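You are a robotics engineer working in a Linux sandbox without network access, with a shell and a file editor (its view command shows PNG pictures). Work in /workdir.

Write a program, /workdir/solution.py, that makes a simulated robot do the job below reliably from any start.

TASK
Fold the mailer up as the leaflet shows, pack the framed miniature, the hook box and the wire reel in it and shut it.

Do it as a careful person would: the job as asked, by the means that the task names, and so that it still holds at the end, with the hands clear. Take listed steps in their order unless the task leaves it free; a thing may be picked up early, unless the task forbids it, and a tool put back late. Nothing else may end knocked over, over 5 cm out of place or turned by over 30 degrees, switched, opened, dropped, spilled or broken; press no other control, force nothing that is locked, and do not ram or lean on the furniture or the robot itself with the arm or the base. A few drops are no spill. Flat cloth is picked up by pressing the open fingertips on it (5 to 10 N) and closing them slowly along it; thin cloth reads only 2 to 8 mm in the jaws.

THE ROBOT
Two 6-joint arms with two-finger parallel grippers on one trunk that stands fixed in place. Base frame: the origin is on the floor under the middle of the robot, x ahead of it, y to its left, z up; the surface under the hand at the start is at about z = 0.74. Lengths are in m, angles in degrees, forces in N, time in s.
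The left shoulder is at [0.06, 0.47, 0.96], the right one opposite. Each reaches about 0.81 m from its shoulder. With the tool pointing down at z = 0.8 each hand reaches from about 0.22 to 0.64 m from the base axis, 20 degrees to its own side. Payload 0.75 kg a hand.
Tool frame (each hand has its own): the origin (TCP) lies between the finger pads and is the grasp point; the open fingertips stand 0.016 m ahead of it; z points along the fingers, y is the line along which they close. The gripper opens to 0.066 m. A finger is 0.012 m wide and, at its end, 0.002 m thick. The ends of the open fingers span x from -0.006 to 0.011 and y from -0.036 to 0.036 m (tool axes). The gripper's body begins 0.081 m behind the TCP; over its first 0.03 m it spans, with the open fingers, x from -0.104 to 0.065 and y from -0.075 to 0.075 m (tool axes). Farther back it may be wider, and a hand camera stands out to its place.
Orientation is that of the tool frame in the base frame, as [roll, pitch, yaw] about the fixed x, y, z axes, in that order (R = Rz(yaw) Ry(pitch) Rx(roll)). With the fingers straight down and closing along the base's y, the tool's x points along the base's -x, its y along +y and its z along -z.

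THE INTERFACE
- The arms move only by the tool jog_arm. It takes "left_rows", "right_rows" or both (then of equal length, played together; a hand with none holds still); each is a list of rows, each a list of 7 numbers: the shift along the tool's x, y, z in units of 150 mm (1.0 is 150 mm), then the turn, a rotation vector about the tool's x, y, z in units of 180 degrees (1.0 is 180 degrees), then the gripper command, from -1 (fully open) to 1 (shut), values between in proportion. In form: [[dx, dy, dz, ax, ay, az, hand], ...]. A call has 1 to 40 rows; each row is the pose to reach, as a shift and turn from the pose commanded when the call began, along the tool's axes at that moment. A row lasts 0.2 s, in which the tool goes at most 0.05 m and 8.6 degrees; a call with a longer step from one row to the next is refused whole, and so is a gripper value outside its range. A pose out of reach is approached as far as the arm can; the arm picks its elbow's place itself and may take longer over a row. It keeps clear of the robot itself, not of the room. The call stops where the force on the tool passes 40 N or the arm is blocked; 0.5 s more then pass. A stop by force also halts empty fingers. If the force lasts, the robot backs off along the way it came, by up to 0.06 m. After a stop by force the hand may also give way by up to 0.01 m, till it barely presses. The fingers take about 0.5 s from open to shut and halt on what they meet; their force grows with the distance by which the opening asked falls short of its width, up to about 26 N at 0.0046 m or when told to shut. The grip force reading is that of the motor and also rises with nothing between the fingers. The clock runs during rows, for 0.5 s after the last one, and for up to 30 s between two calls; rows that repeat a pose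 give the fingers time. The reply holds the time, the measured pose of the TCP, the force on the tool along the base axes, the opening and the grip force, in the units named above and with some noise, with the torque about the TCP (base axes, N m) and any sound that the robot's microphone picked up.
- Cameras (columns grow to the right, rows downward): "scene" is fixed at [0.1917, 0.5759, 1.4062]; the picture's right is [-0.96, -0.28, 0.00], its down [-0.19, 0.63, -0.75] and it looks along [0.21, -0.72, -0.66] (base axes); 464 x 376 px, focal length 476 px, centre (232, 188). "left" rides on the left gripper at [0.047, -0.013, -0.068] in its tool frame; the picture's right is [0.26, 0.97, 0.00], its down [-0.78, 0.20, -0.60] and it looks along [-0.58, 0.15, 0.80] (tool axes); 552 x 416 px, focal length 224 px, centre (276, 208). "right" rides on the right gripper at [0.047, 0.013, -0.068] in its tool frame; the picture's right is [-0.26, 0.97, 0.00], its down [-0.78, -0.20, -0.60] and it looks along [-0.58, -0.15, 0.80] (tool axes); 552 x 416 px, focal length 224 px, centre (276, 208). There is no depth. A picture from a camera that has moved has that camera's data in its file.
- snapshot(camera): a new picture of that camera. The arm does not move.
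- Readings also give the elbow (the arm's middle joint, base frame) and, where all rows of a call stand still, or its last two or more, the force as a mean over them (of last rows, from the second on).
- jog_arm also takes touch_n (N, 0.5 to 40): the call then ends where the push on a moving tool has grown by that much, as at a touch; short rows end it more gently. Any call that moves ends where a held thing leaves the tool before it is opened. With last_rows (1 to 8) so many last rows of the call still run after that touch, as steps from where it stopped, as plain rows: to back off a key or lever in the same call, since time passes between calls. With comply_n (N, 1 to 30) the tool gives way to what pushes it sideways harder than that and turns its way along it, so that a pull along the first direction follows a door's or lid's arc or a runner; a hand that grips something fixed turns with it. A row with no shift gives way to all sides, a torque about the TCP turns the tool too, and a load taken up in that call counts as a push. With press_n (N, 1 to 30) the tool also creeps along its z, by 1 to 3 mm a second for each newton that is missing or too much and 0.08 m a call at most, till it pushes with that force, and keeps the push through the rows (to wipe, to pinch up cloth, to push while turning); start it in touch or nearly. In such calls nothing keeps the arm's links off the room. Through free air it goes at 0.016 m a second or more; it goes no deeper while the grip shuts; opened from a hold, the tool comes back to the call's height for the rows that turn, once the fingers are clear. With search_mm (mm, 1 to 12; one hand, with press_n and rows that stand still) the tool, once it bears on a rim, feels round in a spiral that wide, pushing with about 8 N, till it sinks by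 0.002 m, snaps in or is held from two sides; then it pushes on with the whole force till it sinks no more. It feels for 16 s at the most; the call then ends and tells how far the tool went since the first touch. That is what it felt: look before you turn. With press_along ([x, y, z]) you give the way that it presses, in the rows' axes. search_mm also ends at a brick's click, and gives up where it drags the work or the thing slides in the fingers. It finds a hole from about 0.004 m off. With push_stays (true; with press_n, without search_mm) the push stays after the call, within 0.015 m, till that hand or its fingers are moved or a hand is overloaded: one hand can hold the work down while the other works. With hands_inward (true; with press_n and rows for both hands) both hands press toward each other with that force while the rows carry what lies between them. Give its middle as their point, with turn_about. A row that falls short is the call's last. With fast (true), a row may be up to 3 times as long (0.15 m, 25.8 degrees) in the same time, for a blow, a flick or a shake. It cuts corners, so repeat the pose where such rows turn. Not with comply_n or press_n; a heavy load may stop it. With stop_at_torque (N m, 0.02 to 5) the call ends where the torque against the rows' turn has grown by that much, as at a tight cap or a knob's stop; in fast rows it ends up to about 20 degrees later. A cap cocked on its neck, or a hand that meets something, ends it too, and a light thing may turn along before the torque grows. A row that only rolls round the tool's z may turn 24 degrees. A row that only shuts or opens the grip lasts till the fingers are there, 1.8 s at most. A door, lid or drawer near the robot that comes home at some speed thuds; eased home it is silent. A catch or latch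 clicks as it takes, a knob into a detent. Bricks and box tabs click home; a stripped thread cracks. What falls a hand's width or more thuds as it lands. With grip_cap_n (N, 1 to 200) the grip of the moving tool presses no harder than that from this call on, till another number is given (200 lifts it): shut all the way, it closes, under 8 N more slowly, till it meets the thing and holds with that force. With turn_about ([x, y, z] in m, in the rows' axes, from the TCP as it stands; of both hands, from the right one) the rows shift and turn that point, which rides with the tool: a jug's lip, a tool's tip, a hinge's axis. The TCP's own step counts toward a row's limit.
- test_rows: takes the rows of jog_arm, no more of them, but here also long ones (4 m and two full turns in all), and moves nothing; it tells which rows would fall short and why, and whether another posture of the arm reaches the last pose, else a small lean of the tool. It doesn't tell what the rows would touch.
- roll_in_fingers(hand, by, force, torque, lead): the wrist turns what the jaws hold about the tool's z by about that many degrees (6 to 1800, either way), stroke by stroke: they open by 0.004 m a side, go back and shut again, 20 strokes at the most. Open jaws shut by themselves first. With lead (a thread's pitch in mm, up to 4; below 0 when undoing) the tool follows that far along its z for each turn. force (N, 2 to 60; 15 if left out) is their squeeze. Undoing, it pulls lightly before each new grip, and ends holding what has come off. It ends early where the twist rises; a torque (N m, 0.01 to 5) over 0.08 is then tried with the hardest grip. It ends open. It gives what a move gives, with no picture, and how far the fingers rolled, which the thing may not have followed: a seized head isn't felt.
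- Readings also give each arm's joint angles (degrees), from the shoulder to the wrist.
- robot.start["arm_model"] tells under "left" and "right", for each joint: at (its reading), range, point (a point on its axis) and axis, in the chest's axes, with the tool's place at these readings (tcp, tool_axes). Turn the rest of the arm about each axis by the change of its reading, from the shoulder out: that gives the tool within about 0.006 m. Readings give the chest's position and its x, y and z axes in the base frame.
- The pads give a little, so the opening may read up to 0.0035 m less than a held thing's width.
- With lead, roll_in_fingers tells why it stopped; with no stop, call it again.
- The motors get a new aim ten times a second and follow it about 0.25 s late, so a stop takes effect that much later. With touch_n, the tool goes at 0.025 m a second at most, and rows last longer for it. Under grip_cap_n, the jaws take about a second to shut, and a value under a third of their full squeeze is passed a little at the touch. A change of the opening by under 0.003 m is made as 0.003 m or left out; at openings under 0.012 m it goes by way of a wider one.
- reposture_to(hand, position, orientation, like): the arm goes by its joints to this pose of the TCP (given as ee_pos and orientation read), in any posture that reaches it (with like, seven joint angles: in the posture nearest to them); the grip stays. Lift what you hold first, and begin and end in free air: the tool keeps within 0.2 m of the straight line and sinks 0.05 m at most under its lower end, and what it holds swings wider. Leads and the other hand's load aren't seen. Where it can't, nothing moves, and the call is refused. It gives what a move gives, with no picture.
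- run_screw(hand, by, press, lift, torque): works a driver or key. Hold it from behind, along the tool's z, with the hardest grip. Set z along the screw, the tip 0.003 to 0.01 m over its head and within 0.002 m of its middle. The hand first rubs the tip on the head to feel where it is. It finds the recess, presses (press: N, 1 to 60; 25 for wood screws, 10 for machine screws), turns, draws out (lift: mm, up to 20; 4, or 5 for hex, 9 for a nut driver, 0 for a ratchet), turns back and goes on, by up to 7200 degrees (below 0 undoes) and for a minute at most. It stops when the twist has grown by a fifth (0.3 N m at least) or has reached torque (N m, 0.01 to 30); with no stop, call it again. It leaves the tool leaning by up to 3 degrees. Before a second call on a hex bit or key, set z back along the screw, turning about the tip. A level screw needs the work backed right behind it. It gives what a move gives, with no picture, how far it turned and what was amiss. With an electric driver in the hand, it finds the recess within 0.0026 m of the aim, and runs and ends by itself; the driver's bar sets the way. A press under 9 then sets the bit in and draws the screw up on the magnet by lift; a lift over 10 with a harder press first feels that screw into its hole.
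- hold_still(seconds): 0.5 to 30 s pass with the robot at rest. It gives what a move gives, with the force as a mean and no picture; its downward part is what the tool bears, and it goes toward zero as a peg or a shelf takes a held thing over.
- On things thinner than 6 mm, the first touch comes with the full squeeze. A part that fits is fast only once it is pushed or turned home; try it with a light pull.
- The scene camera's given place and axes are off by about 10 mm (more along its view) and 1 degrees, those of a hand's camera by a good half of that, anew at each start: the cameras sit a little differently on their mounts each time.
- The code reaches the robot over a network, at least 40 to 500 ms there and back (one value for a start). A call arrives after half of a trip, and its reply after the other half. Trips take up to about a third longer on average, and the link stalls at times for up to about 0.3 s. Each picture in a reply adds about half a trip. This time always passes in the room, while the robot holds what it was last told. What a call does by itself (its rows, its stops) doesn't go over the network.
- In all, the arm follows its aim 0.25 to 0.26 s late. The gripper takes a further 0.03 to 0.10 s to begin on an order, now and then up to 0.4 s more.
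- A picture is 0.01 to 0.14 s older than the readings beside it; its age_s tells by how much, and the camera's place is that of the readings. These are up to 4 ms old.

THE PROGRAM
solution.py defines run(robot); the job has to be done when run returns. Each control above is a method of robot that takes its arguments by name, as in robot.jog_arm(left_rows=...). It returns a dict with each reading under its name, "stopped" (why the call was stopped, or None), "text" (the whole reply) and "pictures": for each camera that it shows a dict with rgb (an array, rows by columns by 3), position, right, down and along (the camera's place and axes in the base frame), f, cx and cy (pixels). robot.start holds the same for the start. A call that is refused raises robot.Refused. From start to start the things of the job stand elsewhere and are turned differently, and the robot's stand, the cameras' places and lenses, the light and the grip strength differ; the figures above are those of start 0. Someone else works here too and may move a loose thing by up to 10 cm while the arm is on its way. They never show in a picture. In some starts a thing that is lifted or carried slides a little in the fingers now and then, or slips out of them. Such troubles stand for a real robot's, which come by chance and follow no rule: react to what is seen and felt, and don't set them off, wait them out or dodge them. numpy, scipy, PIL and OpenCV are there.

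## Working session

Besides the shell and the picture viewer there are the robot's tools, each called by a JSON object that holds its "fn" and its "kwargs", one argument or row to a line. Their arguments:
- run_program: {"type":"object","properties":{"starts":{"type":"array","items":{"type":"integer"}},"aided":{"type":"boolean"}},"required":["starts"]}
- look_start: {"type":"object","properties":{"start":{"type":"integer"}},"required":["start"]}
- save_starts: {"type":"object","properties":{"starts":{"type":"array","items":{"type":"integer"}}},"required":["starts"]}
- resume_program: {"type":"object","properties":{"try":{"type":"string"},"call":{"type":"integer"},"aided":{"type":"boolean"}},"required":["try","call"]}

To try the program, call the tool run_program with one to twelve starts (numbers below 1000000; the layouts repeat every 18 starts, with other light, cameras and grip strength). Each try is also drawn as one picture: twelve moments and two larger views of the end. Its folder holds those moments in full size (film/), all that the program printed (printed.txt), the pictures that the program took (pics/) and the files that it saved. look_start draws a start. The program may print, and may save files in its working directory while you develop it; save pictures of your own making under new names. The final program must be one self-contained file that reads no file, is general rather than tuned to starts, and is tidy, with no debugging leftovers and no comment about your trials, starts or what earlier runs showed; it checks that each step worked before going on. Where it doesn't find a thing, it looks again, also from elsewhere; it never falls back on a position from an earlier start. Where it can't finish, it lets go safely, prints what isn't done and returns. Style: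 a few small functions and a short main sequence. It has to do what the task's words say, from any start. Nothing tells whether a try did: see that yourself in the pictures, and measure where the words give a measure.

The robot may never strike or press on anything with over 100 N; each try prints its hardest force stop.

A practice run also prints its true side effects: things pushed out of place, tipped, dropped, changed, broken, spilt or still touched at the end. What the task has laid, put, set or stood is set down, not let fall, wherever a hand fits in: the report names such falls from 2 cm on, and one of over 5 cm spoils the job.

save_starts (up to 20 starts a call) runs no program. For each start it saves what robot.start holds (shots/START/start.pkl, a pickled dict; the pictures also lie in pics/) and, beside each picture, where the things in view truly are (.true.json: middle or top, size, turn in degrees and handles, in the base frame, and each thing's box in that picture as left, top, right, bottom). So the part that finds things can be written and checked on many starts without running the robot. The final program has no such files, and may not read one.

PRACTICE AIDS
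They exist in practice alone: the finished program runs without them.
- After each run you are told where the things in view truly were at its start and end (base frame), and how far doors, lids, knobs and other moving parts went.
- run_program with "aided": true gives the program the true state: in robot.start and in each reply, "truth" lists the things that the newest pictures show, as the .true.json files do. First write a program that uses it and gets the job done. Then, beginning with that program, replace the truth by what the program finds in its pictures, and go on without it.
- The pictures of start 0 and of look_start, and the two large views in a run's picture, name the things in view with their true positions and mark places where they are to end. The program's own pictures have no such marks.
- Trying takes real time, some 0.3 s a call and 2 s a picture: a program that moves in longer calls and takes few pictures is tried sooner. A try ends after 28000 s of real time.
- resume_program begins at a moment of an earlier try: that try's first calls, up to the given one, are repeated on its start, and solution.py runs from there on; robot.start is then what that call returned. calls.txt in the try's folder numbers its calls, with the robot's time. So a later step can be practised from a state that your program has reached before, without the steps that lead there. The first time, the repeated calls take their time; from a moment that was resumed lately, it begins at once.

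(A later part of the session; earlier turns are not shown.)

```bash
cd /workdir && cat src/p3*.py
```

```text
# ---------------------------------------------------------------- holding

def finger(p, R, gap, sign, force=(0, 0, 0)):
    """The waypoint that puts one fingertip (the one toward sign * tool y) at p."""
    return p - sign * gap / 2 * R[:, 1], R, gap, force


def press(arm, p, R, force, gap=0):
    """Come from above and press on something with the fingertips."""
    arm.travel(vec(p[0], p[1], 125), R, gap)
    arm.go((p + 12 * Z,))
    arm.go((p,), (p, R, gap, -force * Z), step=5)
    if abs(arm.lag()[2]) > 7:
        raise Trouble('the fingertips do not rest where they should')


def hold_base(arm, x=-2, y=25, lean=6, tilt=24):
    p = vec(x, y * arm.side, CARD)
    press(arm, p, arm.hand(tilt, arm.lean_to_reach(p, tilt, lean)), 17)


def pinch(arm, p, R, thickness, force=0):
    """Come along the fingers and take an upright piece of card between the pads; p is the grasp point."""
    p = p + 8 * R[:, 2]
    arm.travel(p - 70 * R[:, 2], R, thickness + 34)
    arm.go((p,), step=12)
    arm.jaws(thickness + 7)
    arm.jaws(0)
    if not thickness - 2.2 < arm.width < thickness + 3:
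        raise Trouble('no card between the fingers')
    if force:
        arm.go((p, R, 0, -force * Z))


def hold_side_wall(arm, force=10):
    pinch(arm, vec(-22, arm.side * WALL_Y, 48), arm.hand(0, 24), 9.5, force)


def check_hold(arm):
    if arm.push.any() and arm.lag()[2] < -10:
        raise Trouble(f'the {arm.name} hand has lost its hold')


def let_go(arm):
    if arm.width > 1:
        arm.draw_back(70, max(arm.gap, 34))
    elif not arm.push.any():
        arm.draw_back(70)
    arm.park()


# ---------------------------------------------------------------- folding

def lift_flap(arm, hinge, radius, top, creep=0):
    """Raise a flap that lies flat by pushing on its edge with the outer finger; it keeps part of the bend."""
    s = arm.side

    def at(r, angle, force=0, down=0, tilt=9):
        out, lean = vec(0, *polar(1, angle) * (s, 1)), arm.lean_to_reach(hinge + s * Y * (0.8 * radius - 33), tilt)
        return finger(hinge + r * out + lean / 12 * Z, arm.hand(tilt, lean), OPEN, s, -force * out - down * Z)

    p, R = at(radius + 7, 0)[:2]
    arm.travel(p + 100 * Z, R, OPEN)
    arm.go((p + 8 * Z,))
    arm.go((p,), at(radius + 7, 0, 0, 5), at(radius, 0, 7, 5), step=3)
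    # The fingertip keeps its hold only if it sits right down in the corner between the edge and the table.
    for force, down in ((0, 10), (9, 10), (9, 0)):
        arm.go(at(radius, 0, force, down))
    arm.go(*[at(radius - creep * a / top, a, 9) for a in np.linspace(0, top, 6)[1:]], step=3)
    arm.job.wait(3)
    arm.go(*[at(radius + 8, a) for a in (top, 0.6 * top, 0.3 * top)], at(radius + 8, 4, tilt=30), step=6)


def over_bend(arm, arc, start, top):
    """Follow an arc of waypoints to the top angle, let the crease set, and ease off."""
    arm.go(*[arc(a) for a in np.linspace(start, top, 11)], step=8)
    arm.job.wait(6)
    arm.go(*[arc(a) for a in np.linspace(top, 75, 6)[1:]], step=10)


def fold_back_ear(arm):
    s, hinge = arm.side, vec(80, arm.side * EAR_Y, 0)
    leans = [arm.lean_to_reach(hinge + vec(0, y * s, z), tilt) for y, z, tilt in ((5, 0, 32), (-50, 20, 20))]

    def arc(a):
        y, z = polar(36, a) + polar(CARD / 2, a - 90)
        R = arm.hand(np.interp(a, [45, 100], [32, 20]), np.interp(a, [15, 100], leans))
        return finger(hinge + vec(0, s * y, z + CARD / 2), R, np.interp(a, [70, 110], [OPEN, 30]), s)

    p, R = finger(hinge + vec(0, 56 * s, 3 + leans[0] / 12), arm.hand(32, leans[0]), OPEN, s)[:2]
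    if arm.job.angles[arm.name + ' back ear'] < 10:
        lift_flap(arm, hinge, 48, 40)
    else:
        arm.travel(p + 100 * Z, R, OPEN)
    arm.go((p, R), (p - 16 * s * Y,), step=5)
    over_bend(arm, arc, 15, 158)
    arm.park()


def ear_grasp(arm, back, lean, swing=0):
    """The grasp on a back ear when the back wall stands at that angle and the base is swung up about its front edge."""
    turn = rot(Y, -swing)
    x, z = polar(45, back + 38)
    R = turn @ arm.hand(0, lean)
    return vec(-BASE_X, 0, CARD / 2) + turn @ vec(2 * BASE_X + x, arm.side * EAR_Y, z), R


def steer_back_wall(arm, lean, *stages):
    """With an ear in the fingers, go through (back wall angle, swing) pairs; lean is the hand's with the wall flat."""
    ways = []
    for a, b in zip(stages, stages[1:]):
        for back, swing in np.linspace(a, b, 7)[1:]:
            p, R = ear_grasp(arm, back, lean + back, swing)
            ways.append((p + 8 * R[:, 2], R))
    arm.go(*ways, step=7)


def apart(a, b):
    """How much two spots differ for the arms' reach."""
    return np.linalg.norm(np.subtract(a, b) * (3, 1, 4))


def better_spot(job, angles, span=255):
    """The spot nearest to WORK_SPOT to which the mailer, so bent and with that span kept free, slides untouched."""
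    free = job.table.copy()
    for name, spot in job.things.items():
        paint(free, thing_slabs(name, spot), 0, 0)
    room = room_map(free)
    points = np.concatenate(mailer_slabs((0, 0, 0), angles), 1)[0, ::3] - TABLE * Z
    points = np.vstack([points, span * Y, -span * Y])

    def score(spot):
        path = map(placed, np.linspace(job.spot, spot, 7)[1:])
        tight = sum(max(0, 12 - room_at(room, points @ axes.T + origin).min()) for axes, origin in path)
        return -apart(spot, WORK_SPOT) - 5 * tight

    return max((climb(score, start, vec(3, 3, 1), (8, 4, 2, 1)) for start in (job.spot, vec(*WORK_SPOT))), key=lambda r: r[0])[1]


def slide_to(arm, spot):
    """Slide the mailer, which this hand holds, to another spot on the table."""
    job, (p, R) = arm.job, arm.pose(arm.goal)
    path = map(placed, np.linspace(job.spot, spot, 7)[1:])
    arm.go(*[(*arm.in_frame(axes @ p + origin, axes @ R), None, arm.push) for axes, origin in path], step=10)
    job.spot = vec(*spot)


def drag_blank(arm):
    """Press the flat blank with both open fingertips and draw it nearer."""
    p = vec(0, 0, CARD)
    press(arm, p, arm.hand(0, arm.lean_to_reach(p, 0)), 7, OPEN)
    slide_to(arm, better_spot(arm.job, {}))
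    arm.park()


def take_back_ear(arm):
    """Gives the lean that the hand would have with the back wall flat."""
    back = arm.job.angles['back']
    lean = arm.lean_to_reach(ear_grasp(arm, back, 0)[0], 0, -14)
    pinch(arm, *ear_grasp(arm, back, lean), CARD)
    return lean - back


def bend_back_wall(arm, top):
    lean = take_back_ear(arm)
    steer_back_wall(arm, lean, (arm.job.angles['back'], 0), (top, 0))
    arm.job.wait(5)
    steer_back_wall(arm, lean, (top, 0), (0.57 * top, 0))
    let_go(arm)


def start_front_wall(arm):
    """The front wall lies too near the robot to be lifted: it is held down, and the rest is swung up instead."""
    other, back = arm.job.other(arm), arm.job.angles['back']
    lean = take_back_ear(arm)
    press(other, vec(-89, 25 * other.side, CARD), other.hand(15, 3, -90 * other.side), 16)
    try:
        steer_back_wall(arm, lean, (back, 0), (back - 6, 58))
        arm.job.wait(5)
        steer_back_wall(arm, lean, (back - 6, 58), (back, 31))
    finally:
        other.draw_back(110)
        other.park()
    steer_back_wall(arm, lean, (back, 31), (back, 0))
    let_go(arm)


def fold_front_wall(arm):
    def arc(a, radius=50, lean=14):
        x, z = polar(radius, a) + polar(CARD / 2, a - 90)
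        R = arm.hand(np.interp(a, [50, 100], [0, 20]), np.interp(a, [60, 110], [lean, 0]), 90 * arm.side)
        return finger(vec(-BASE_X - x, 62 * arm.side, z + CARD / 2), R, np.interp(a, [60, 110], [OPEN, 14]), -arm.side)

    start = max(8, arm.job.angles['front'] - 24)
    p, R = arc(start, 68, 5)[:2]
    arm.travel(p + 90 * Z, R, OPEN)
    arm.go((p,))
    over_bend(arm, arc, start, 149)
    arm.park()


def start_side_flap(arm):
    lift_flap(arm, vec(-2, 169 * arm.side, 0), 65, 62, creep=2)
    arm.park()


def front_grasp(arm, angle):
    x, z = polar(48, angle)
    return vec(-BASE_X - x, 55 * arm.side, z + CARD / 2), rot(Y, angle - 90) @ arm.hand(18, 0, 90 * arm.side)


def steer_front_wall(arm, angle):
    p, R = front_grasp(arm, angle)
    arm.go((p + 8 * R[:, 2], R, 0, arm.push), (p + 8 * R[:, 2], R, 0, -10 * Z), step=4)
    arm.job.angles['front'] = angle


def hold_front_wall(arm):
    """Hold the wall just short of upright, so that its ears swing in clear of the base."""
    pinch(arm, *front_grasp(arm, arm.job.angles['front']), CARD)
    steer_front_wall(arm, 83)


def fold_front_ear(arm):
    s = arm.side
    R = arm.hand(8, arm.lean_to_reach(vec(-35, 70 * s, 36), 8, 2))

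    def arc(a):
        y, x = polar(34, a) + polar(12, a - 90)
        return vec(x - 58, s * (EAR_Y + y), 36), R, 0

    arm.travel(arc(-20)[0] + 85 * Z, R, 0)
    arm.go(arc(-20))
    over_bend(arm, arc, 0, 158)
    arm.park()


def raise_back_wall(arm):
    """Hold the wall just short of upright, for it would spring back, and past upright it is in the side wall's way."""
    steer_back_wall(arm, take_back_ear(arm) - 4, (arm.job.angles['back'], 0), (91, 0))
    arm.go((*arm.pose(arm.goal), None, -6 * Z))
    arm.job.angles['back'] = 86


def raise_side_wall(arm):
    s = arm.side
    lean = arm.lean_to_reach(vec(-2, 200 * s, 20), 30)

    def at(y, z, tilt, least=0):
        return finger(vec(-2, s * y, z), arm.hand(tilt, max(least, lean)), OPEN, s)

    arm.travel(*at(245, 100, 30)[:3])
    arm.go(at(243, 3, 30))
    path = [at(222, 8, 30), at(208, 27, 28), at(188, 46, 25), at(150, 68, 16, 8), at(115, 84, 8, 21), at(82, 82, 4, 24)]
    arm.go(*path, step=8)
    arm.job.wait(4)
    arm.go(path[4], path[3], at(175, 95, 5, 20), at(180, 140, 0, 20), step=10)
    arm.park()


def crease_wall_top(arm):
    """Press the inner wall down right beside the wall top, or only the inner wall's own crease would bend."""
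    R = arm.hand(5, 18, 90 * arm.side)

    def at(y, z, inward=0, down=0):
        return vec(-2, arm.side * y, z), R, 0, vec(0, -arm.side * inward, -down)

    arm.travel(*at(185, 130)[:3])
    arm.go(at(175, 55))
    arm.go(at(106, 77), at(103, 73), at(102, 68, 4, 6), at(100, 66.5, 7, 11), at(99, 66.5, 9, 17), at(99, 66.5, 10, 25), step=4)
    arm.go(at(99, 66.5, 10, 25 + np.clip(27 - arm.force[2], 0, 7)))
    arm.job.wait(6)
    arm.go(at(100, 72), at(135, 80), at(175, 75), at(185, 130), step=12)
    arm.park()


def astride(arm, y, z, down=0, rock=0):
    """A waypoint with a finger on either side of this arm's side wall."""
    return vec(-2, arm.side * y, z), rot(X, arm.side * rock) @ arm.hand(0, 24), None, -down * Z


def rock_wall(arm, z, most):
    """Pinch the double wall at that height and rock the hand inward, so that its pads shear the tabs home."""
    arm.go(astride(arm, 98, z), step=4)
    arm.jaws(4)
    arm.go(*[astride(arm, WALL_Y + a / 8, z, 9 + a / 2, a) for a in np.linspace(0, most, 5)], step=2)
    arm.job.wait(2)
    arm.go(astride(arm, WALL_Y + 2, arm.pose()[0][2], 0, most))


def roll_wall(arm):
    """Roll the inner wall over between the jaws."""
    def outer(y, z, gap, tilt, lean=24):
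        return finger(vec(-2, arm.side * y, z), arm.hand(tilt, lean), gap, arm.side)

    lean = arm.lean_to_reach(vec(-2, 170 * arm.side, 60), 20, 12)
    arm.travel(*outer(240, 110, OPEN, 20, lean)[:3])
    arm.go(outer(235, 46, OPEN, 20, lean))
    arm.go(outer(177, 54, OPEN, 20, max(lean, 16)), outer(137, 50, OPEN, 20, 23), outer(120, 50, 56, 20), outer(104, 51, 46, 20),
           outer(104, 43, 40, 14), outer(104, 32, 36, 6), outer(105, 20, 34, 0), step=6)
    for gap, y, z in ((25, 91, 21), (15, 95, 24)):
        arm.go(astride(arm, y, z), step=4)
        arm.jaws(gap)
    for z, most in ((48, 16), (53, 18), (51, 22)):
        rock_wall(arm, z, most)
        if 'click' in arm.job.heard:
            break
        arm.jaws(15)
    arm.draw_back(70, 50)
    arm.park()


def press_wall_top(arm, force):
    p = vec(0, arm.side * (WALL_Y - 1), WALL_HEIGHT)
    R = arm.hand(45, arm.lean_to_reach(p, 45, 10))
    arm.travel(p - 60 * R[:, 2], R, 0)
    arm.go((p + 10 * Z,))
    arm.go((p,), (p, R, 0, -force * Z), step=4)


# ---------------------------------------------------------------- the lid

def hold_wall_top(arm):
    """Lay the side of the fingers flat across a side wall, clear of the lid; their tips would dig into the card."""
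    p, R = vec(0, arm.side * (WALL_Y - 1.6), WALL_HEIGHT + 5), arm.hand(70, 0, 90 * arm.side)
    arm.travel(p + vec(0, 60 * arm.side, 45), R, 0)
    aim = p
    for _ in range(3):
        arm.go((aim + 12 * Z,))
        arm.go((aim,), (aim, R, 0, -14 * Z), step=4)
        miss = (arm.pose()[0] - p)[1]
        if -2 < miss * arm.side < 3:
            break
        aim = aim - 0.8 * miss * Y
    check_hold(arm)


def turn_flap(arm, name, p, R, top):
    """Pinch a flap of the upright lid and turn it about its crease; p and R are the grasp as on the flat blank."""
    def at(angle, deeper=8):
        turn, shift = panel_frames(arm.job.angles | {'back': 90, name: angle})[name]
        return turn @ (p + deeper * R[:, 2]) + shift, turn @ R

    start = arm.job.angles[name]
    pinch(arm, *at(start, 0), CARD)
    arm.go(*map(at, np.linspace(start, top, 11)[1:]), step=8)
    arm.job.wait(4)
    arm.go(*map(at, np.linspace(top, 0.6 * top, 5)[1:]), step=8)
    let_go(arm)


def crease_tuck(arm):
    turn_flap(arm, 'tuck', vec(258, 72 * arm.side, 0), rot(Y, 90) @ arm.hand(68, 0, -90 * arm.side), 100)


def crease_wing(arm):
    """A mere push on the uncreased wing would turn the whole box."""
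    turn_flap(arm, arm.name + ' wing', vec(175, 136 * arm.side, 0), rot(Y, 90) @ arm.hand(27, 0, 90 * arm.side), 80)


def fold_wing(arm):
    s = arm.side

    def arc(a):
        y, x = polar(36, a) + polar(np.interp(a, [0, 60], [8, 3]), a - 90)
        R = arm.hand(50, np.interp(a, [0, 60, 160], [-12, 0, 30]))
        return vec(BASE_X - x, s * (LID_Y + y), 100), R, 0

    p, R = arc(-22)[:2]
    arm.travel(p + vec(0, 70 * s, 70), R, 0)
    arm.go((p + vec(0, 45 * s, 0),), arc(-22))
    over_bend(arm, arc, 0, 166)
    arm.draw_back(70)
    arm.park()


def on_lid(arm, lid, back=20):
    """A point on the lid's outer face, so far back from the tuck flap's crease, and toward the hand that holds the box."""
    return LID_HINGE + rot(Y, -lid) @ vec(CARD / 2, -15 * arm.side, LID_LENGTH - back)


def tip_lid(arm):
    """Push the lid over from behind, so that it rests leaning over the box."""
    R = arm.hand(32, 0, 90 * arm.side)
    arm.travel(on_lid(arm, -18) + 110 * Z, R, 0)
    arm.go((on_lid(arm, -18),))
    arm.go(*[(on_lid(arm, a),) for a in np.linspace(-10, 66, 9)], step=8)
    arm.job.wait(5)
    arm.go(*[(on_lid(arm, a),) for a in (50, 35, 20)], (on_lid(arm, 20) + 70 * Z,), step=12)
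    arm.park()


def shut_lid(arm):
    """Cradle the lid's front edge between the fingers, squeeze the tuck flap in behind the front wall, and press."""
    s, start = arm.side, np.clip(arm.job.angles['lid'] + 5, 42, 56)

    def push(lid, lean, gap=OPEN, force=(0, 0, 0)):
        return finger(on_lid(arm, lid), arm.hand(14, lean, 90 * s), gap, s, force)

    def cradle(lid, tuck, force=0):
        across = on_lid(arm, lid) - on_lid(arm, lid, 0) - rot(Y, -lid) @ (rot(Y, -tuck) @ vec(CARD / 2, 0, 38) - X * CARD / 2)
        return push(lid, np.degrees(np.arctan2(across[2], across[0])), np.linalg.norm(across), force * X)

    p, R, gap, _ = cradle(start, 45)
    arm.travel(p + 60 * Z, R, gap)
    arm.go((p,), step=8)
    arm.go(*[cradle(start, tuck) for tuck in (65, 80, 95, 110)], step=3)
    for force in 1.1, 2.2, 3.3:
        arm.go(cradle(start, 122, force), step=3)
        arm.go(*[cradle(lid, 122 - max(0, lid - 60), force) for lid in np.linspace(start, 68, 4)[1:]], step=5)
        if arm.lag()[2] < 11:
            break
    else:
        arm.go(cradle(start, 122), cradle(start, 45), step=8)
        raise Trouble('the tuck flap does not go in behind the front wall')
    arm.go(push(70, 35, 55), push(74, 10), push(80, -10), push(90, -14), push(92, -14, force=-3 * Z), step=5)
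    arm.job.wait(12)
    arm.go(push(85, -14), push(70, -14), step=4)
    arm.park()


def hold_lid(arm):
    """This also tells a lid that is right down from one that is nearly shut, which the pictures can't."""
    press(arm, on_lid(arm, 91), arm.hand(15, 15), 8)
```

```bash
cd /workdir && cat src/p2.py
```

```text
# ---------------------------------------------------------------- seeing

def rim(outline):
    """Points about 5 mm apart on an anticlockwise outline, and the outward normal at each."""
    points, normals = [], []
    for a, b in zip(outline, np.roll(outline, -1, 0)):
        n = max(1, round(np.linalg.norm(b - a) / 5))
        points += [a + (b - a) * (i + 0.5) / n for i in range(n)]
        normals += [np.cross(unit(b - a), Z)] * n
    return np.array(points), np.array(normals)


RIMS = {name: rim(panel.outline) for name, panel in PANELS.items()}


def slab(spot, points, normals, thickness, R, t):
    """A flat piece in the base frame: its rim points, their normals, and the way from them to one face."""
    axes, origin = placed(spot)
    R = axes @ R
    return np.array([points @ R.T + axes @ t + origin, normals @ R.T, 0 * points + thickness / 2 * R[:, 2]])


def mailer_slabs(spot, angles):
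    return [slab(spot, *RIMS[name], CARD, *frame) for name, frame in panel_frames(angles).items()]


def balanced(rgb):
    """The picture without its colour cast, judged by the green table, and with overexposed card made warm again."""
    blown = rgb[..., 0] > max(170, 0.95 * np.percentile(rgb[::2, ::2, 0], 99))
    pixels = cv2.resize(rgb, None, fx=0.25, fy=0.25, interpolation=cv2.INTER_AREA).reshape(-1, 3)
    felt = pixels[(pixels[:, 1] > 1.05 * pixels[:, ::2].max(1)) & (pixels[:, 1] > 60)]
    if len(felt) > 200:
        rgb = rgb * np.float32(vec(0.318, 0.377, 0.305) / np.median(felt / felt.sum(1)[:, None], 0))
    blown &= (abs(rgb[..., 2] / (rgb[..., 1] + 1) - 0.74) < 0.09) & (rgb[..., 0] > 0.91 * rgb[..., 1])
    return np.maximum(rgb, (blown * rgb[..., 2])[..., None] * np.float32([1.58, 1.34, 1]))


class View:
    """A picture from a hand camera."""

    def __init__(self, arm, picture):
        self.arm, self.f, self.middle = arm, picture['f'], vec(picture['cx'], picture['cy']) - 0.5
        eye, axes = camera_pose(picture)
        R = axes @ arm.mount[1].T
        self.q = inverse(arm.side, eye - R @ arm.mount[0], R)
        self.loads, self.rgb = loads(self.q), balanced(picture['rgb'].astype('f4'))
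        self.place()

    def place(self):
        """Work out where the camera was, by the arm's present calibration."""
        arm = self.arm
        p, R = forward(arm.side, self.q + arm.offset + arm.bend * self.loads)
        self.eye, self.axes = p - arm.shift + R @ arm.lens[0], R @ arm.lens[1]

    def depth(self, points):
        return (points - self.eye) @ self.axes[:, 2]

    def project(self, points):
        local = (points - self.eye) @ self.axes
        return local[:, :2] / np.maximum(local[:, 2:], 1) * self.f + self.middle

    def on_plane(self, pixels, height):
        rays = np.c_[(pixels - self.middle) / self.f, np.ones(len(pixels))] @ self.axes.T
        return self.eye + rays * (TABLE + height - self.eye[2]) / np.minimum(rays[:, 2:], -0.05)

    def silhouette(self, slabs, shrink=1):
        mask = np.zeros(np.array(self.rgb.shape[:2]) // shrink, 'u1')
        for points, _, half in slabs:
            corners = np.vstack([points + half, points - half])
            pixels = self.project(corners[self.depth(corners) > 15])
            if len(pixels) > 2:
                cv2.fillConvexPoly(mask, cv2.convexHull(np.int32(((pixels + 0.5) / shrink - 0.5) * 16)), 1, shift=4)
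        return mask

    @cached_property
    def colours(self):
        """For each kind of surface, the pixels that may show it."""
        soft = cv2.GaussianBlur(self.rgb, (0, 0), 1)
        total = soft.sum(2) + 10
        red, green, blue = np.moveaxis(soft, 2, 0) / total
        ruddy, yellow, dark = red - green, green - blue, total < 0.36 * np.percentile(total, 70)
        white = (total > 560) & (abs(ruddy) < 0.025)
        kinds = {'table': (ruddy < -0.025) & (yellow > 0.025) & (yellow < 0.13),
                 'card': 2 * ruddy + yellow > 0.15,
                 'framed miniature': (ruddy > -0.025) & (ruddy < 0.5 * yellow) & (yellow > 0.14) | white,
                 'hook box': (ruddy + yellow < -0.08) & (yellow < -0.03),
                 'wire reel': (ruddy > 0.08) & (yellow < 0.45 * ruddy)}
        return {kind: pixels & ~dark for kind, pixels in kinds.items()} | {'dark': dark}

    @cached_property
    def card_votes(self):
        """At half size: above zero on card, below on what lies behind it, zero on the fingers and on the brown floor."""
        votes = np.select([self.colours[kind] for kind in ('dark', 'card', 'table')], [0, 1, -1], -0.5).astype('f4')
        votes = cv2.resize(votes, None, fx=0.5, fy=0.5, interpolation=cv2.INTER_AREA)
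        pixels = 2 * np.argwhere(votes > 0)[:, ::-1]
        votes[votes > 0] *= self.on_plane(pixels, 0)[:, 0] > TABLE_FRONT
        return votes

    def find_edges(self, slabs, reach):
        """Pair the slabs' visible outline with edges in the picture: rim index, face, pixel and normal of each pair."""
        points, normals, half = np.concatenate(slabs, 1)
        pixels = self.project(points)
        along = self.project(points + np.cross(normals, half) / np.linalg.norm(half, axis=1)[:, None]) - pixels
        across = along[:, ::-1] * [1, -1] / (np.linalg.norm(along, axis=1)[:, None] + 1e-9)
        out, face = (np.sign(np.sum((self.project(points + d) - pixels) * across, 1))[:, None] for d in (normals, half))
        across, face = across * out, face * out
        pixels, mask = self.project(points + face * half), self.silhouette(slabs)
        inside = (self.depth(points) > 30) & np.all((pixels > 6) & (pixels < np.array(mask.shape[::-1]) - 7), 1)
        index = np.flatnonzero(inside)
        for offset in (2, 5):
            index = index[mask[tuple(np.int32(pixels[index] + offset * across[index] + 0.5).T[::-1])] == 0]
        if not len(index):
            return index, face[index], pixels[index], across[index]
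        pixels, across, steps = pixels[index], across[index], np.arange(-reach - 3, reach + 3.1, 0.5)
        lines = [(pixels + k * across[:, ::-1] * [1, -1])[:, None] + steps[:, None] * across[:, None] for k in (-1, 0, 1)]
        profile = sum(cv2.remap(self.rgb, line.astype('f4'), None, cv2.INTER_LINEAR, borderMode=cv2.BORDER_REPLICATE)
                      for line in lines) / 3
        signal, fits = card_step(profile)
        drop = sum(signal[:, 6 - k:-6 - k] - signal[:, 6 + k:k - 6] for k in (1, 2, 3)) / 3
        before, at, after = drop[:, :-2], drop[:, 1:-1], drop[:, 2:]
        merit = np.where(fits[:, 1:-1] & (at >= before) & (at > after) & (at > 5), at / (1 + (steps[7:-7] / reach) ** 2), 0)
        best = np.arange(len(index)), merit.argmax(1)
        shift = steps[7:-7][best[1]] + (before - after)[best] / 4 / np.minimum((before + after - 2 * at)[best], -1e-6)
        good = merit[best] > 0
        return index[good], face[index[good]], (pixels + shift[:, None] * across)[good], across[good]


def card_step(profile):
    """Card is warmer in colour than the table and the leaflet, and these are not as dark as the fingers."""
    signal, total = profile @ vec(1, -0.6, -0.4), profile.sum(2) + 10
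    warmth = signal / total
    inner, outer = np.s_[:, :-12], np.s_[:, 12:]
    return signal, (warmth[inner] - warmth[outer] > 0.045) & (warmth[inner] > 0.03) & (total[outer] > 0.3 * total[inner])


def fit(views, shape, start, spread, reaches, extra=lambda: []):
    """Adjust the values that shape() turns into slabs till their outline lies on the pictures' edges.

    Gives the values and the number of rim points that then lie on an edge.
    """
    def misfit(values):
        points, _, half = np.concatenate(shape(values), 1)
        return np.concatenate([np.sum((view.project(points[i] + face * half[i]) - pixels) * across, 1) + view.arm.blur
                               for view, (i, face, pixels, across) in zip(views, pairs)] + [extra()])

    values = start
    for reach in reaches:
        slabs = shape(values)
        pairs = [view.find_edges(slabs, reach) for view in views]
        miss = left = misfit(values)
        slope = np.array([(misfit(values + nudge / 100) - miss) * 100 for nudge in np.diag(spread)])
        for scale in reach * vec(1, 0.5, 0.3, 0.2, 0.2, 0.2):
            weighed = slope / (1 + (left / scale) ** 2)
            change = -np.linalg.solve(weighed @ slope.T + np.eye(len(start)), weighed @ miss + (values - start) / spread)
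            left = miss + change @ slope
        values = values + change * spread
    return values, np.sum(abs(misfit(values)) < 1)


def climb(score, values, steps, scales):
    """Pattern search for the highest score; gives the score and the values."""
    best = score(values)
    for scale in scales:
        moved = True
        while moved:
            moved = False
            for move in scale * np.vstack([np.diag(steps), -np.diag(steps)]):
                nearby = score(values + move)
                if nearby > best:
                    best, values, moved = nearby, values + move, True
    return best, values


def snap(arm):
    arm.job.wait(0.5)
    return View(arm, arm.job.robot.snapshot(camera=arm.name)['pictures'][arm.name])


def cover(views, spot, angles):
    """How well the mailer's silhouette covers the card in these pictures."""
    slabs = mailer_slabs(spot, angles)
    return sum(np.sum(view.card_votes * view.silhouette(slabs, 2)) for view in views)


def search_mailer(views, spot, angles):
    """Roughly where the mailer is, even if far from that spot; the leaflet's drawings lie beyond the search."""
    def score(spot):
        return cover(views, spot, angles) if np.all(abs(spot - WORK_SPOT) < (150, 250, 70)) else -np.inf

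    return max((climb(score, spot + turn * Z, vec(4, 4, 1.5), (8, 4, 2, 1)) for turn in (0, -30, 30)), key=lambda r: r[0])[1]


def fit_mailer(views, spot, angles, expected):
    """The spot, the bends and the support that pictures give, if the expected bends may or may not have come about."""
    changed, most = list(expected), [max(angle, angles[name]) + 20 for name, angle in expected.items()]

    def search(start):
        def score(values):
            if np.any(values[3:] > most):
                return -np.inf
            return cover(views, values[:3], angles | dict(zip(changed, values[3:]))) - np.sum(abs(values - start) / steps) * 4

        steps = np.r_[1, 1, 0.5, [4] * len(changed)]
        return climb(score, start, steps, (8, 4, 2, 1))

    starts = [np.r_[spot, [guess[name] for name in changed]] for guess in (expected, angles)[:1 + bool(expected)]]
    values = max(map(search, starts), key=lambda r: r[0])[1]
    bent = changed + [name for name in PANELS if angles[name] and name not in changed]
    start = np.r_[values, [angles[name] for name in bent[len(changed):]]]
    spread = np.r_[2, 2, 1, [3] * len(changed), [1] * (len(bent) - len(changed))]
    values, support = fit(views, lambda values: mailer_slabs(values[:3], angles | dict(zip(bent, values[3:]))), start, spread,
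                          (8, 5, 3, 3))
    return values[:3], angles | dict(zip(bent, values[3:])), support


def lies_on_lid(view):
    """Whether the half-folded blank has rocked over backward."""
    job = view.arm.job
    guesses = job.angles, job.angles | job.expected

    def score(angles):
        return climb(lambda spot: cover([view], spot, angles), job.spot, vec(2, 2, 1), (4, 2, 1))[0]

    if not 15 < guesses[1]['back'] < 60 or job.other(view.arm).push.any():
        return False
    return max(score(angles | {'base': angles['back']}) for angles in guesses if angles['back'] > 15) > max(map(score, guesses))


def more_views(arm):
    """Ever more pictures of the mailer; from the parking place alone, front ears, lid and wings are seen edge-on."""
    views = [snap(arm)]
    if lies_on_lid(views[0]):
        hold_base(arm, -10, 165)
        let_go(arm)
        views = [snap(arm)]
    ear, lid = (name in arm.job.expected for name in (arm.name + ' front ear', 'lid'))
    for x, y, z, tilt, lean, spin in ((40 if ear else 0, 230, 175, 15, 10, 90), (-15, 110, 230, 5, 20, 0)):
        if len(views) > ear and not lid:
            yield views
        arm.travel(vec(x, y * arm.side, z), arm.hand(tilt, lean, spin * arm.side), OPEN)
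        views.append(snap(arm))
        arm.park()
    yield views


def look(arm):
    """Bring the mailer's spot and bends up to date; if they don't fit, search widely, and doubt every bend."""
    job = arm.job
    for views in more_views(arm):
        for wide in False, True:
            spot = search_mailer(views, job.spot, job.angles | job.expected) if wide else job.spot
            doubted = {name: angle for name, angle in job.angles.items() if angle and wide and len(views) > 1}
            spot, angles, support = fit_mailer(views, spot, job.angles, doubted | job.expected)
            if support >= 45 + 60 * len(views):
                job.spot, job.angles, job.expected = spot, angles, {}
                return
    raise Trouble('the mailer is not in sight')


# ---------------------------------------------------------------- calibration

FINGERTIP_CORNERS = np.array([[8, -33, 16], [-2.2, -33, 16], [8, 33, 16], [-2.2, 33, 16]])


def fingertip_pixels(arm, view):
    local = (FINGERTIP_CORNERS - arm.lens[0]) @ arm.lens[1]
    return local[:, :2] / local[:, 2:] * view.f + view.middle


def calibration_poses(arm, count=14):
    """Varied poses, like those of the work, from which the camera sees the flat blank."""
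    random, poses, (axes, origin) = arm.job.random, [], placed(arm.job.spot)
    for _ in range(4000):
        spin = np.linspace(-50, 130, count)[len(poses)] + random.uniform(-25, 25)
        R = arm.hand(random.uniform(0, 50), random.uniform(-15, 35), spin * arm.side)
        sight = R @ vec(-0.3, 0.05 * arm.side, 0.95)
        target = vec(30, 30 * arm.side, 0) + random.normal(0, 25, 3) * [1, 1, 0]
        p = target - sight * random.uniform(160, 300) + R @ (TIP - arm.lens[0])
        q, forwards = arm.joints(p, R), [(axes @ (p - d * R[:, 2]) + origin)[0] for d in (0, 135)]
        if sight[2] < -0.55 and p[2] > 60 and p[0] < 130 and min(forwards) > 260 and joint_room(q) > 8 and abs(q[3]) < 2.1:
            poses.append((p, R))
            if len(poses) == count:
                return poses
    raise Trouble('the blank lies out of reach')


def overview(arm):
    """Pictures of this arm's side of the table; the hand ends well clear of the mailer."""
    for x, y, lean, spin in ((500, 270, 5, 0), (480, 320, 0, -70), (330, 330, 0, 0), (400, 400, 0, 20)):
        arm.travel(*arm.in_frame(vec(x, y * arm.side, TABLE + 210), arm.hand(10, lean, spin * arm.side)), OPEN)
        yield snap(arm)


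def find_fingertips(views):
    """The pixels of FINGERTIP_CORNERS: the dark fingers are all that the pictures have in common."""
    grey = cv2.GaussianBlur(np.percentile([view.rgb.mean(2) for view in views], 60, 0).astype('f4'), (0, 0), 0.7)
    level = np.mean(np.percentile(grey[100:300], (10, 60)))
    near = np.ones((9, 9))
    level = np.where(cv2.morphologyEx(np.uint8(grey < level), cv2.MORPH_GRADIENT, near),
                     (cv2.dilate(grey, near) + cv2.erode(grey, near)) / 2, level)
    dark = np.uint8(cv2.resize(grey - level, None, fx=4, fy=4) < 0)
    dark[:, dark.shape[1] // 2] = 0  # the gripper's rail may join the fingers
    labels = cv2.connectedComponents(cv2.morphologyEx(dark, cv2.MORPH_OPEN, near))[1]
    corners = []
    for side, columns in ((1, np.s_[:480]), (-1, np.s_[-480:])):
        finger_mask = np.uint8(labels == np.bincount(labels[800:1520, columns].ravel())[1:].argmax() + 1)
        contour = max(cv2.findContours(finger_mask, cv2.RETR_EXTERNAL, cv2.CHAIN_APPROX_NONE)[0], key=len)
        contour = (contour[::4 * side, 0] + 0.5) / 4 - 0.5
        contour = np.roll(contour, 90 - np.argmax(contour @ [0.6 * side, -0.8]), 0)
        knee = 40 + np.argmax(abs((contour[40:90] - contour[90]) @ ((contour[40] - contour[90])[::-1] * [1, -1])))
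        lines = []
        for stretch in contour[95:135], contour[knee + 3:87], contour[knee - 40:knee - 3]:
            du, dv, u, v = cv2.fitLine(stretch.astype('f4'), cv2.DIST_HUBER, 0, 0.01, 0.01).ravel()
            lines.append(np.cross([u, v, 1], [u + du, v + dv, 1]))
        corners += [np.cross(line, lines[1]) for line in lines[::2]]
    return np.array([corner[:2] / corner[2] for corner in corners])


def align(arm, views, spot):
    """A rough start for calibrate: the blank's spot and the wrist's offsets by which its silhouettes fit best."""
    def errors(wrist):
        return np.r_[0, 0, 0, wrist, 0 * ARM_SPREAD[6:]]

    def score(values):
        arm.calibrate(errors(values[3:]))
        for view in views:
            view.place()
        return cover(views, values[:3], {})

    values = climb(score, np.r_[spot, 0, 0, 0], vec(4, 4, 1.5, 0.7, 0.7, 0.7), (6, 3, 1.5, 0.7))[1]
    return np.r_[values[:3], errors(values[3:])]


def calibrate(views, tips, start, reaches):
    """Fit the blank's spot and the errors of the arms in tips, which gives each one's fingertip pixels."""
    def shape(values):
        for arm, own in zip(tips, values[3:].reshape(len(tips), -1)):
            arm.calibrate(own)
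        for view in views:
            view.place()
        return [slab(values[:3], *RIMS[name], CARD, np.eye(3), Z * CARD / 2) for name in PANELS]

    def extra():
        return np.repeat([fingertip_pixels(arm, views[0]) - pixels for arm, pixels in tips.items()], 20)

    return fit(views, shape, start, np.r_[50, 50, 10, np.tile(ARM_SPREAD, len(tips))], reaches, extra=extra)


# ---------------------------------------------------------------- finding things

def oblong(length, width):
    return np.array([[1, 1, 0], [-1, 1, 0], [-1, -1, 0], [1, -1, 0]]) * vec(length, width, 0) / 2


# A thing is gripped across its y. The lean keeps the hand clear of lid and front wall at the thing's place in the box.
Thing = namedtuple('Thing', 'outline width height place lean')
THINGS = {'framed miniature': Thing(oblong(84, 58), 58, 16, (3, 34), 17),
          'hook box': Thing(oblong(38, 55), 55, 17, (31, -35), 30),
          'wire reel': Thing(np.array([[*polar(22, a), 0] for a in range(0, 360, 10)]), 44, 17, (-17, -38), 3)}


def thing_slabs(name, spot):
    thing = THINGS[name]
    return [slab(spot, *rim(thing.outline), thing.height, np.eye(3), Z * thing.height / 2)]


def patches(view, name):
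    """The outlines of the largest patches of a thing's colour; by glare and shade, parts of it may have the card's."""
    for pixels in view.colours[name], view.colours[name] | view.colours['card']:
        mask = cv2.morphologyEx(np.uint8(pixels), cv2.MORPH_CLOSE, np.ones((5, 5)))
        yield from sorted(cv2.findContours(mask, cv2.RETR_EXTERNAL, cv2.CHAIN_APPROX_NONE)[0], key=len)[-8:]


def spot_thing(view, name):
    """Where the thing lies on the table, if this picture shows all of it."""
    thing, colours, found = THINGS[name], view.colours, []
    for patch in patches(view, name):
        points = view.on_plane(patch[:, 0], thing.height)
        middle, size, yaw = cv2.minAreaRect(points[:, :2].astype('f4'))
        share = size[0] * size[1] / cv2.contourArea(thing.outline[:, :2].astype('f4'))
        on_table = room_at(view.arm.job.room, placed((*middle, 0))[1][None])[0] > 0
        if not (0.3 < share < 2.5 and on_table and np.linalg.norm(points[0] - view.eye) < 450):
            continue
        hull = cv2.fillConvexPoly(np.uint8(colours[name]), cv2.convexHull(patch), 1) > 0
        votes = np.select([hull, colours['dark'], colours['table']], [1, 0, -1], 0.2).astype('f4')
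        score, spot = max((climb(lambda spot: np.sum(votes * view.silhouette(thing_slabs(name, spot))), vec(*middle, yaw + turn),
                                 vec(1, 1, 2), (4, 2, 1, 0.5)) for turn in (0, 90)), key=lambda r: r[0])
        inside = view.silhouette(thing_slabs(name, spot))
        ring = cv2.dilate(inside, np.ones((21, 21))) > cv2.dilate(inside, np.ones((11, 11)))
        alone = colours['table'][ring].mean() > 0.4 and (colours['card'] | colours[name])[ring].mean() < 0.2
        whole = not inside[[0, -1]].any() and not inside[:, [0, -1]].any()
        if alone and whole and colours[name][inside > 0].mean() > 0.1:
            found.append((score / inside.sum(), spot))
    match, spot = max(found, key=lambda r: r[0], default=(0, None))
    return spot if match >= 0.6 else None


def seen_in_box(view, name):
    """Whether the thing's colour shows through the box's opening."""
    pixels = np.argwhere(cv2.erode(np.uint8(view.colours[name]), np.ones((3, 3))))[:, ::-1]
    axes, origin = placed(view.arm.job.spot)
    places = np.array([(view.on_plane(pixels, height) - origin) @ axes for height in (20, WALL_HEIGHT)])
    return np.all(abs(places) < (BASE_X, LID_Y, 99), (0, 2)).sum() > 40


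CELL, MAP_CORNER = 4, vec(100, -700)


def paint(grid, slabs, margin, value):
    for points, normals, _ in slabs:
        cv2.fillPoly(grid, [np.int32(((points + margin * normals)[:, :2] - MAP_CORNER) / CELL + 0.5)[:, ::-1]], value)


def map_table(views, spot):
    """A grid over the base frame's x and y that marks the bare table, the air before it and the flat blank at that spot."""
    cells = np.stack(np.mgrid[:200, :350], 2) * CELL + MAP_CORNER
    points = np.c_[cells.reshape(-1, 2), np.full(200 * 350, TABLE)]
    votes = np.zeros((200, 350), 'f4')
    for view in views:
        near = (view.depth(points) > 30) & (np.linalg.norm(points - view.eye, axis=1) < 3 * (view.eye[2] - TABLE))
        pixels = np.where(near[:, None], view.project(points), -9).reshape(200, 350, 2).astype('f4')
        bare = np.select([view.colours['dark'], view.colours['table']], [0, 1], -0.6).astype('f4')
        votes += cv2.remap(bare, pixels, None, cv2.INTER_NEAREST)
    free = np.uint8(votes > 0)
    paint(free, mailer_slabs(spot, {}), 12, 1)
    free[:(TABLE_FRONT + 20 - int(MAP_CORNER[0])) // CELL] = 1
    return cv2.medianBlur(free, 3)


def without_things(free):
    return cv2.morphologyEx(free, cv2.MORPH_CLOSE, np.ones((25, 25)))


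def room_map(free):
    """For each cell, how far the nearest obstacle is; below zero inside one."""
    return CELL * (cv2.distanceTransform(free, cv2.DIST_L2, 5) - cv2.distanceTransform(1 - free, cv2.DIST_L2, 5))


def room_at(room, points):
    """The room round points of the base frame; there is more higher up, for the leaflet leans back."""
    cells = np.clip(np.int32((points[:, :2] - MAP_CORNER) / CELL + 0.5), 0, np.array(room.shape) - 1)
    return room[tuple(cells.T)] + 0.45 * (points[:, 2] - TABLE)
```

```bash
cd /workdir && sed -n 185,440p src/p4.py
```

```text
        turns = grasp_turns(job, name)
        carry(arm, name, carry_path(arm, name, turns[abs(turns - turn).argmin()]))
        job.packed.add(name)
        del job.things[name]


def pack(job, name):
    for _ in range(8):
        if name not in job.things and name not in job.packed:
            search_thing(job, name)
        if name in job.packed:
            return
        arm = job.left if job.left.in_frame(placed(job.things[name])[1])[0][1] > 0 else job.right
        look(arm)
        if centre_box(job):
            continue
        try:
            fetch(arm, name)
            withdraw(arm)
        except Trouble as trouble:
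            print(trouble)
            arm.draw_back(70, OPEN)
            withdraw(arm)
            job.packed.discard(name)
            search_thing(job, name)
    raise Trouble(f'the {name} cannot be picked up')


# ---------------------------------------------------------------- the steps

def survey(job):
    """Calibrate both arms on the flat blank, and find the things and the free table."""
    start_views = [View(arm, job.robot.start['pictures'][arm.name]) for arm in job.arms]
    views, tips, fits = list(overview(job.right)), {}, []
    job.spot = search_mailer(start_views + views, vec(*WORK_SPOT), {})
    for arm in job.arms:
        own = []
        for p, R in calibration_poses(arm):
            arm.travel(p, R, OPEN)
            own.append(snap(arm))
        tips[arm] = find_fingertips(own)
        values, support = calibrate(own, {arm: tips[arm]}, align(arm, own[::2], job.spot), (20, 12, 8, 5, 3))
        if support < 90 * len(own):
            raise Trouble('the flat blank is not seen well enough')
        job.spot = values[:3]
        fits.append(values)
        views += own + (list(overview(arm)) if arm is job.left else [])
    job.spot = calibrate(views, tips, np.r_[(fits[0][:3] + fits[1][:3]) / 2, fits[0][3:], fits[1][3:]], (8, 5, 3, 3))[0][:3]
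    job.table = map_table(views, job.spot)
    job.room = room_map(without_things(job.table))
    for name in THINGS:
        spots = [spot for spot in (spot_thing(view, name) for view in views) if spot is not None]
        if spots:
            job.things[name] = min(spots, key=lambda spot: np.linalg.norm((spots - spot)[:, :2], axis=1).sum())
    for arm in job.arms[::-1]:
        arm.park()


def panel(arm, name):
    return name if name in PANELS else f'{arm.name} {name}'


def expect(arm, angles):
    """Tell the next look which bends may have come about; paired panels are those on this arm's side."""
    arm.job.expected |= {panel(arm, name): angle for name, angle in angles.items()}


def bend(arm, action, least, expected):
    """Do the action, and again if need be, till the first of the expected panels is seen bent by at least that angle."""
    job, name = arm.job, panel(arm, next(iter(expected)))
    for tries in range(4):
        if tries or job.angles[name] < least:
            look(arm)
        if job.angles[name] >= least:
            return
        if tries < 3:
            check_hold(job.other(arm))
            expect(arm, expected)
            try:
                action(arm)
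            except Trouble as trouble:
                print(trouble)
                let_go(arm)
    raise Trouble(f'the {name} panel is not bent far enough')


@contextmanager
def held(arm, hold, *where):
    """This hand holds the mailer while the other one works."""
    look(arm)
    hold(arm, *where)
    yield arm.job.other(arm)
    let_go(arm)


def bring_within_reach(job):
    if any(arm.lean_to_reach(vec(80, 105 * arm.side, 0), 15) > 22 for arm in job.arms):
        arm = min(job.arms, key=lambda arm: arm.joints(CARD * Z, arm.hand())[1])
        look(arm)
        drag_blank(arm)
        job.other(arm).park()


def fold_back_ears(job):
    for holder in job.right, job.left:
        with held(holder, hold_base) as arm:
            bend(arm, fold_back_ear, 75, {'back ear': 92})


def start_walls(job):
    """With the lid off the table, there is room to slide the mailer to where both arms reach all of it."""
    left, right = job.arms
    if job.angles['back'] < 24:
        with held(left, hold_base, 0, 45):
            bend(right, lambda arm: bend_back_wall(arm, 72), 24, {'back': 34})
    if job.angles['front'] < 16:
        look(right)
        take_back_ear(right)
        slide_to(right, better_spot(job, job.angles))
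        let_go(right)
        look(left)
        bend(right, start_front_wall, 16, {'front': 30})
    with held(left, hold_base, -22, 45, 22):
        bend(right, lambda arm: bend_back_wall(arm, 93), 42, {'back': 50})


def raise_front_wall(job):
    if job.angles['front'] < 16:
        start_walls(job)
    with held(job.left, hold_base, 28, 28, 8, 18) as arm:
        bend(arm, fold_front_wall, 76, {'front': 86, 'left front ear': -3, 'right front ear': -3})
        job.angles['front'] = min(job.angles['front'], 86)  # seen edge-on, the wall may seem to lean inward
        bend(arm, start_side_flap, 11, {'inner wall': 22, 'wall top': 3})
    with held(job.right, hold_base, 0, 25) as arm:
        bend(arm, start_side_flap, 11, {'inner wall': 22, 'wall top': 3})


def fold_front_ears(job):
    for holder in job.arms:
        with held(holder, hold_front_wall) as arm:
            bend(arm, fold_front_ear, 75, {'front ear': 92})
            if arm is job.left:
                steer_front_wall(holder, 94)
                job.angles['front'] = 86


def roll_side_wall(arm):
    """The tabs click as they take. A wall that stands without that is pressed: it then takes, or springs back."""
    job, loose = arm.job, {'outer wall': 51, 'wall top': 45, 'inner wall': 40}
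    bend(arm, raise_side_wall, 30, {'outer wall': 44, 'wall top': 6, 'inner wall': 38})
    if arm.name not in job.creased:
        expect(arm, loose)
        crease_wall_top(arm)
        job.creased.add(arm.name)
    job.heard = ''
    for force in 14, 19, 24, None:
        bend(arm, roll_wall, 78, {'outer wall': 90, 'wall top': 80, 'inner wall': 99})
        if 'click' in job.heard or not force:
            return
        expect(arm, loose)
        press_wall_top(arm, force)
        job.wait(3)
        let_go(arm)
        look(arm)


def roll_side_walls(job):
    for holder, hold in (job.right, raise_back_wall), (job.left, hold_side_wall):
        if job.angles[job.other(holder).name + ' outer wall'] < 78:
            expect(holder, {'back': 46} if hold is raise_back_wall else {})
            with held(holder, hold) as arm:
                roll_side_wall(arm)


def centre_box(job):
    """Slide the box to a better spot if there is one; tells whether it did."""
    spot = better_spot(job, job.angles, 165)
    if apart(spot, job.spot) < 45:
        return False
    arm = job.left if job.spot[1] + spot[1] > 0 else job.right
    look(arm)
    hold_side_wall(arm, 1)
    slide_to(arm, spot)
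    let_go(arm)
    return True


def pack_things(job):
    for name in THINGS:
        pack(job, name)
    for name in THINGS.keys() - things_in_box(job.left):
        if search_table(job, name):
            job.packed.remove(name)
            raise Trouble(f'the {name} lies outside the box')
    job.table = without_things(job.table)


def fold_lid_flaps(job):
    centre_box(job)
    for holder in job.arms:
        with held(holder, hold_side_wall) as arm:
            bend(arm, crease_tuck, 40, {'tuck': 58, 'lid': 2})
            bend(arm, crease_wing, 28, {'wing': 44, 'lid': 2})
            bend(arm, fold_wing, 78, {'wing': 100, 'lid': -3})


def close_lid(job):
    if job.angles['lid'] < 20:
        centre_box(job)
    with held(job.left, hold_wall_top) as arm:
        bend(arm, tip_lid, 25, {'lid': 35})
        bend(arm, shut_lid, 79, {'lid': 90, 'tuck': 90})
        hold_lid(arm)
    let_go(arm)


STEPS = {'look the table over': survey,
         'bring the blank within reach': bring_within_reach,
         'fold the back ears': fold_back_ears,
         'start the front and back walls': start_walls,
         'raise the front wall': raise_front_wall,
         'fold the front ears': fold_front_ears,
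         'roll the side walls over': roll_side_walls,
         'slide the box within reach': centre_box,
         'pack the things': pack_things,
         'fold the lid wings and the tuck flap': fold_lid_flaps,
         'shut the lid': close_lid}


def hands_off(job):
    for arm in job.arms:
        for move in let_go, Arm.park:
            try:
                move(arm)
                break
            except Trouble as trouble:
                print(trouble)


def attempt(job, step):
    """Try a step up to three times; tells whether it worked."""
    for _ in range(3):
        try:
            step(job)
            return True
        except Exception as trouble:
            print(trouble)
            hands_off(job)
    return False


def run(robot):
    job, to_do = Job(robot), list(STEPS)
    while to_do and attempt(job, STEPS[to_do[0]]):
        to_do.pop(0)
    print('Not done: ' + ', '.join(to_do) if to_do else 'The mailer is folded, packed and shut.')
```

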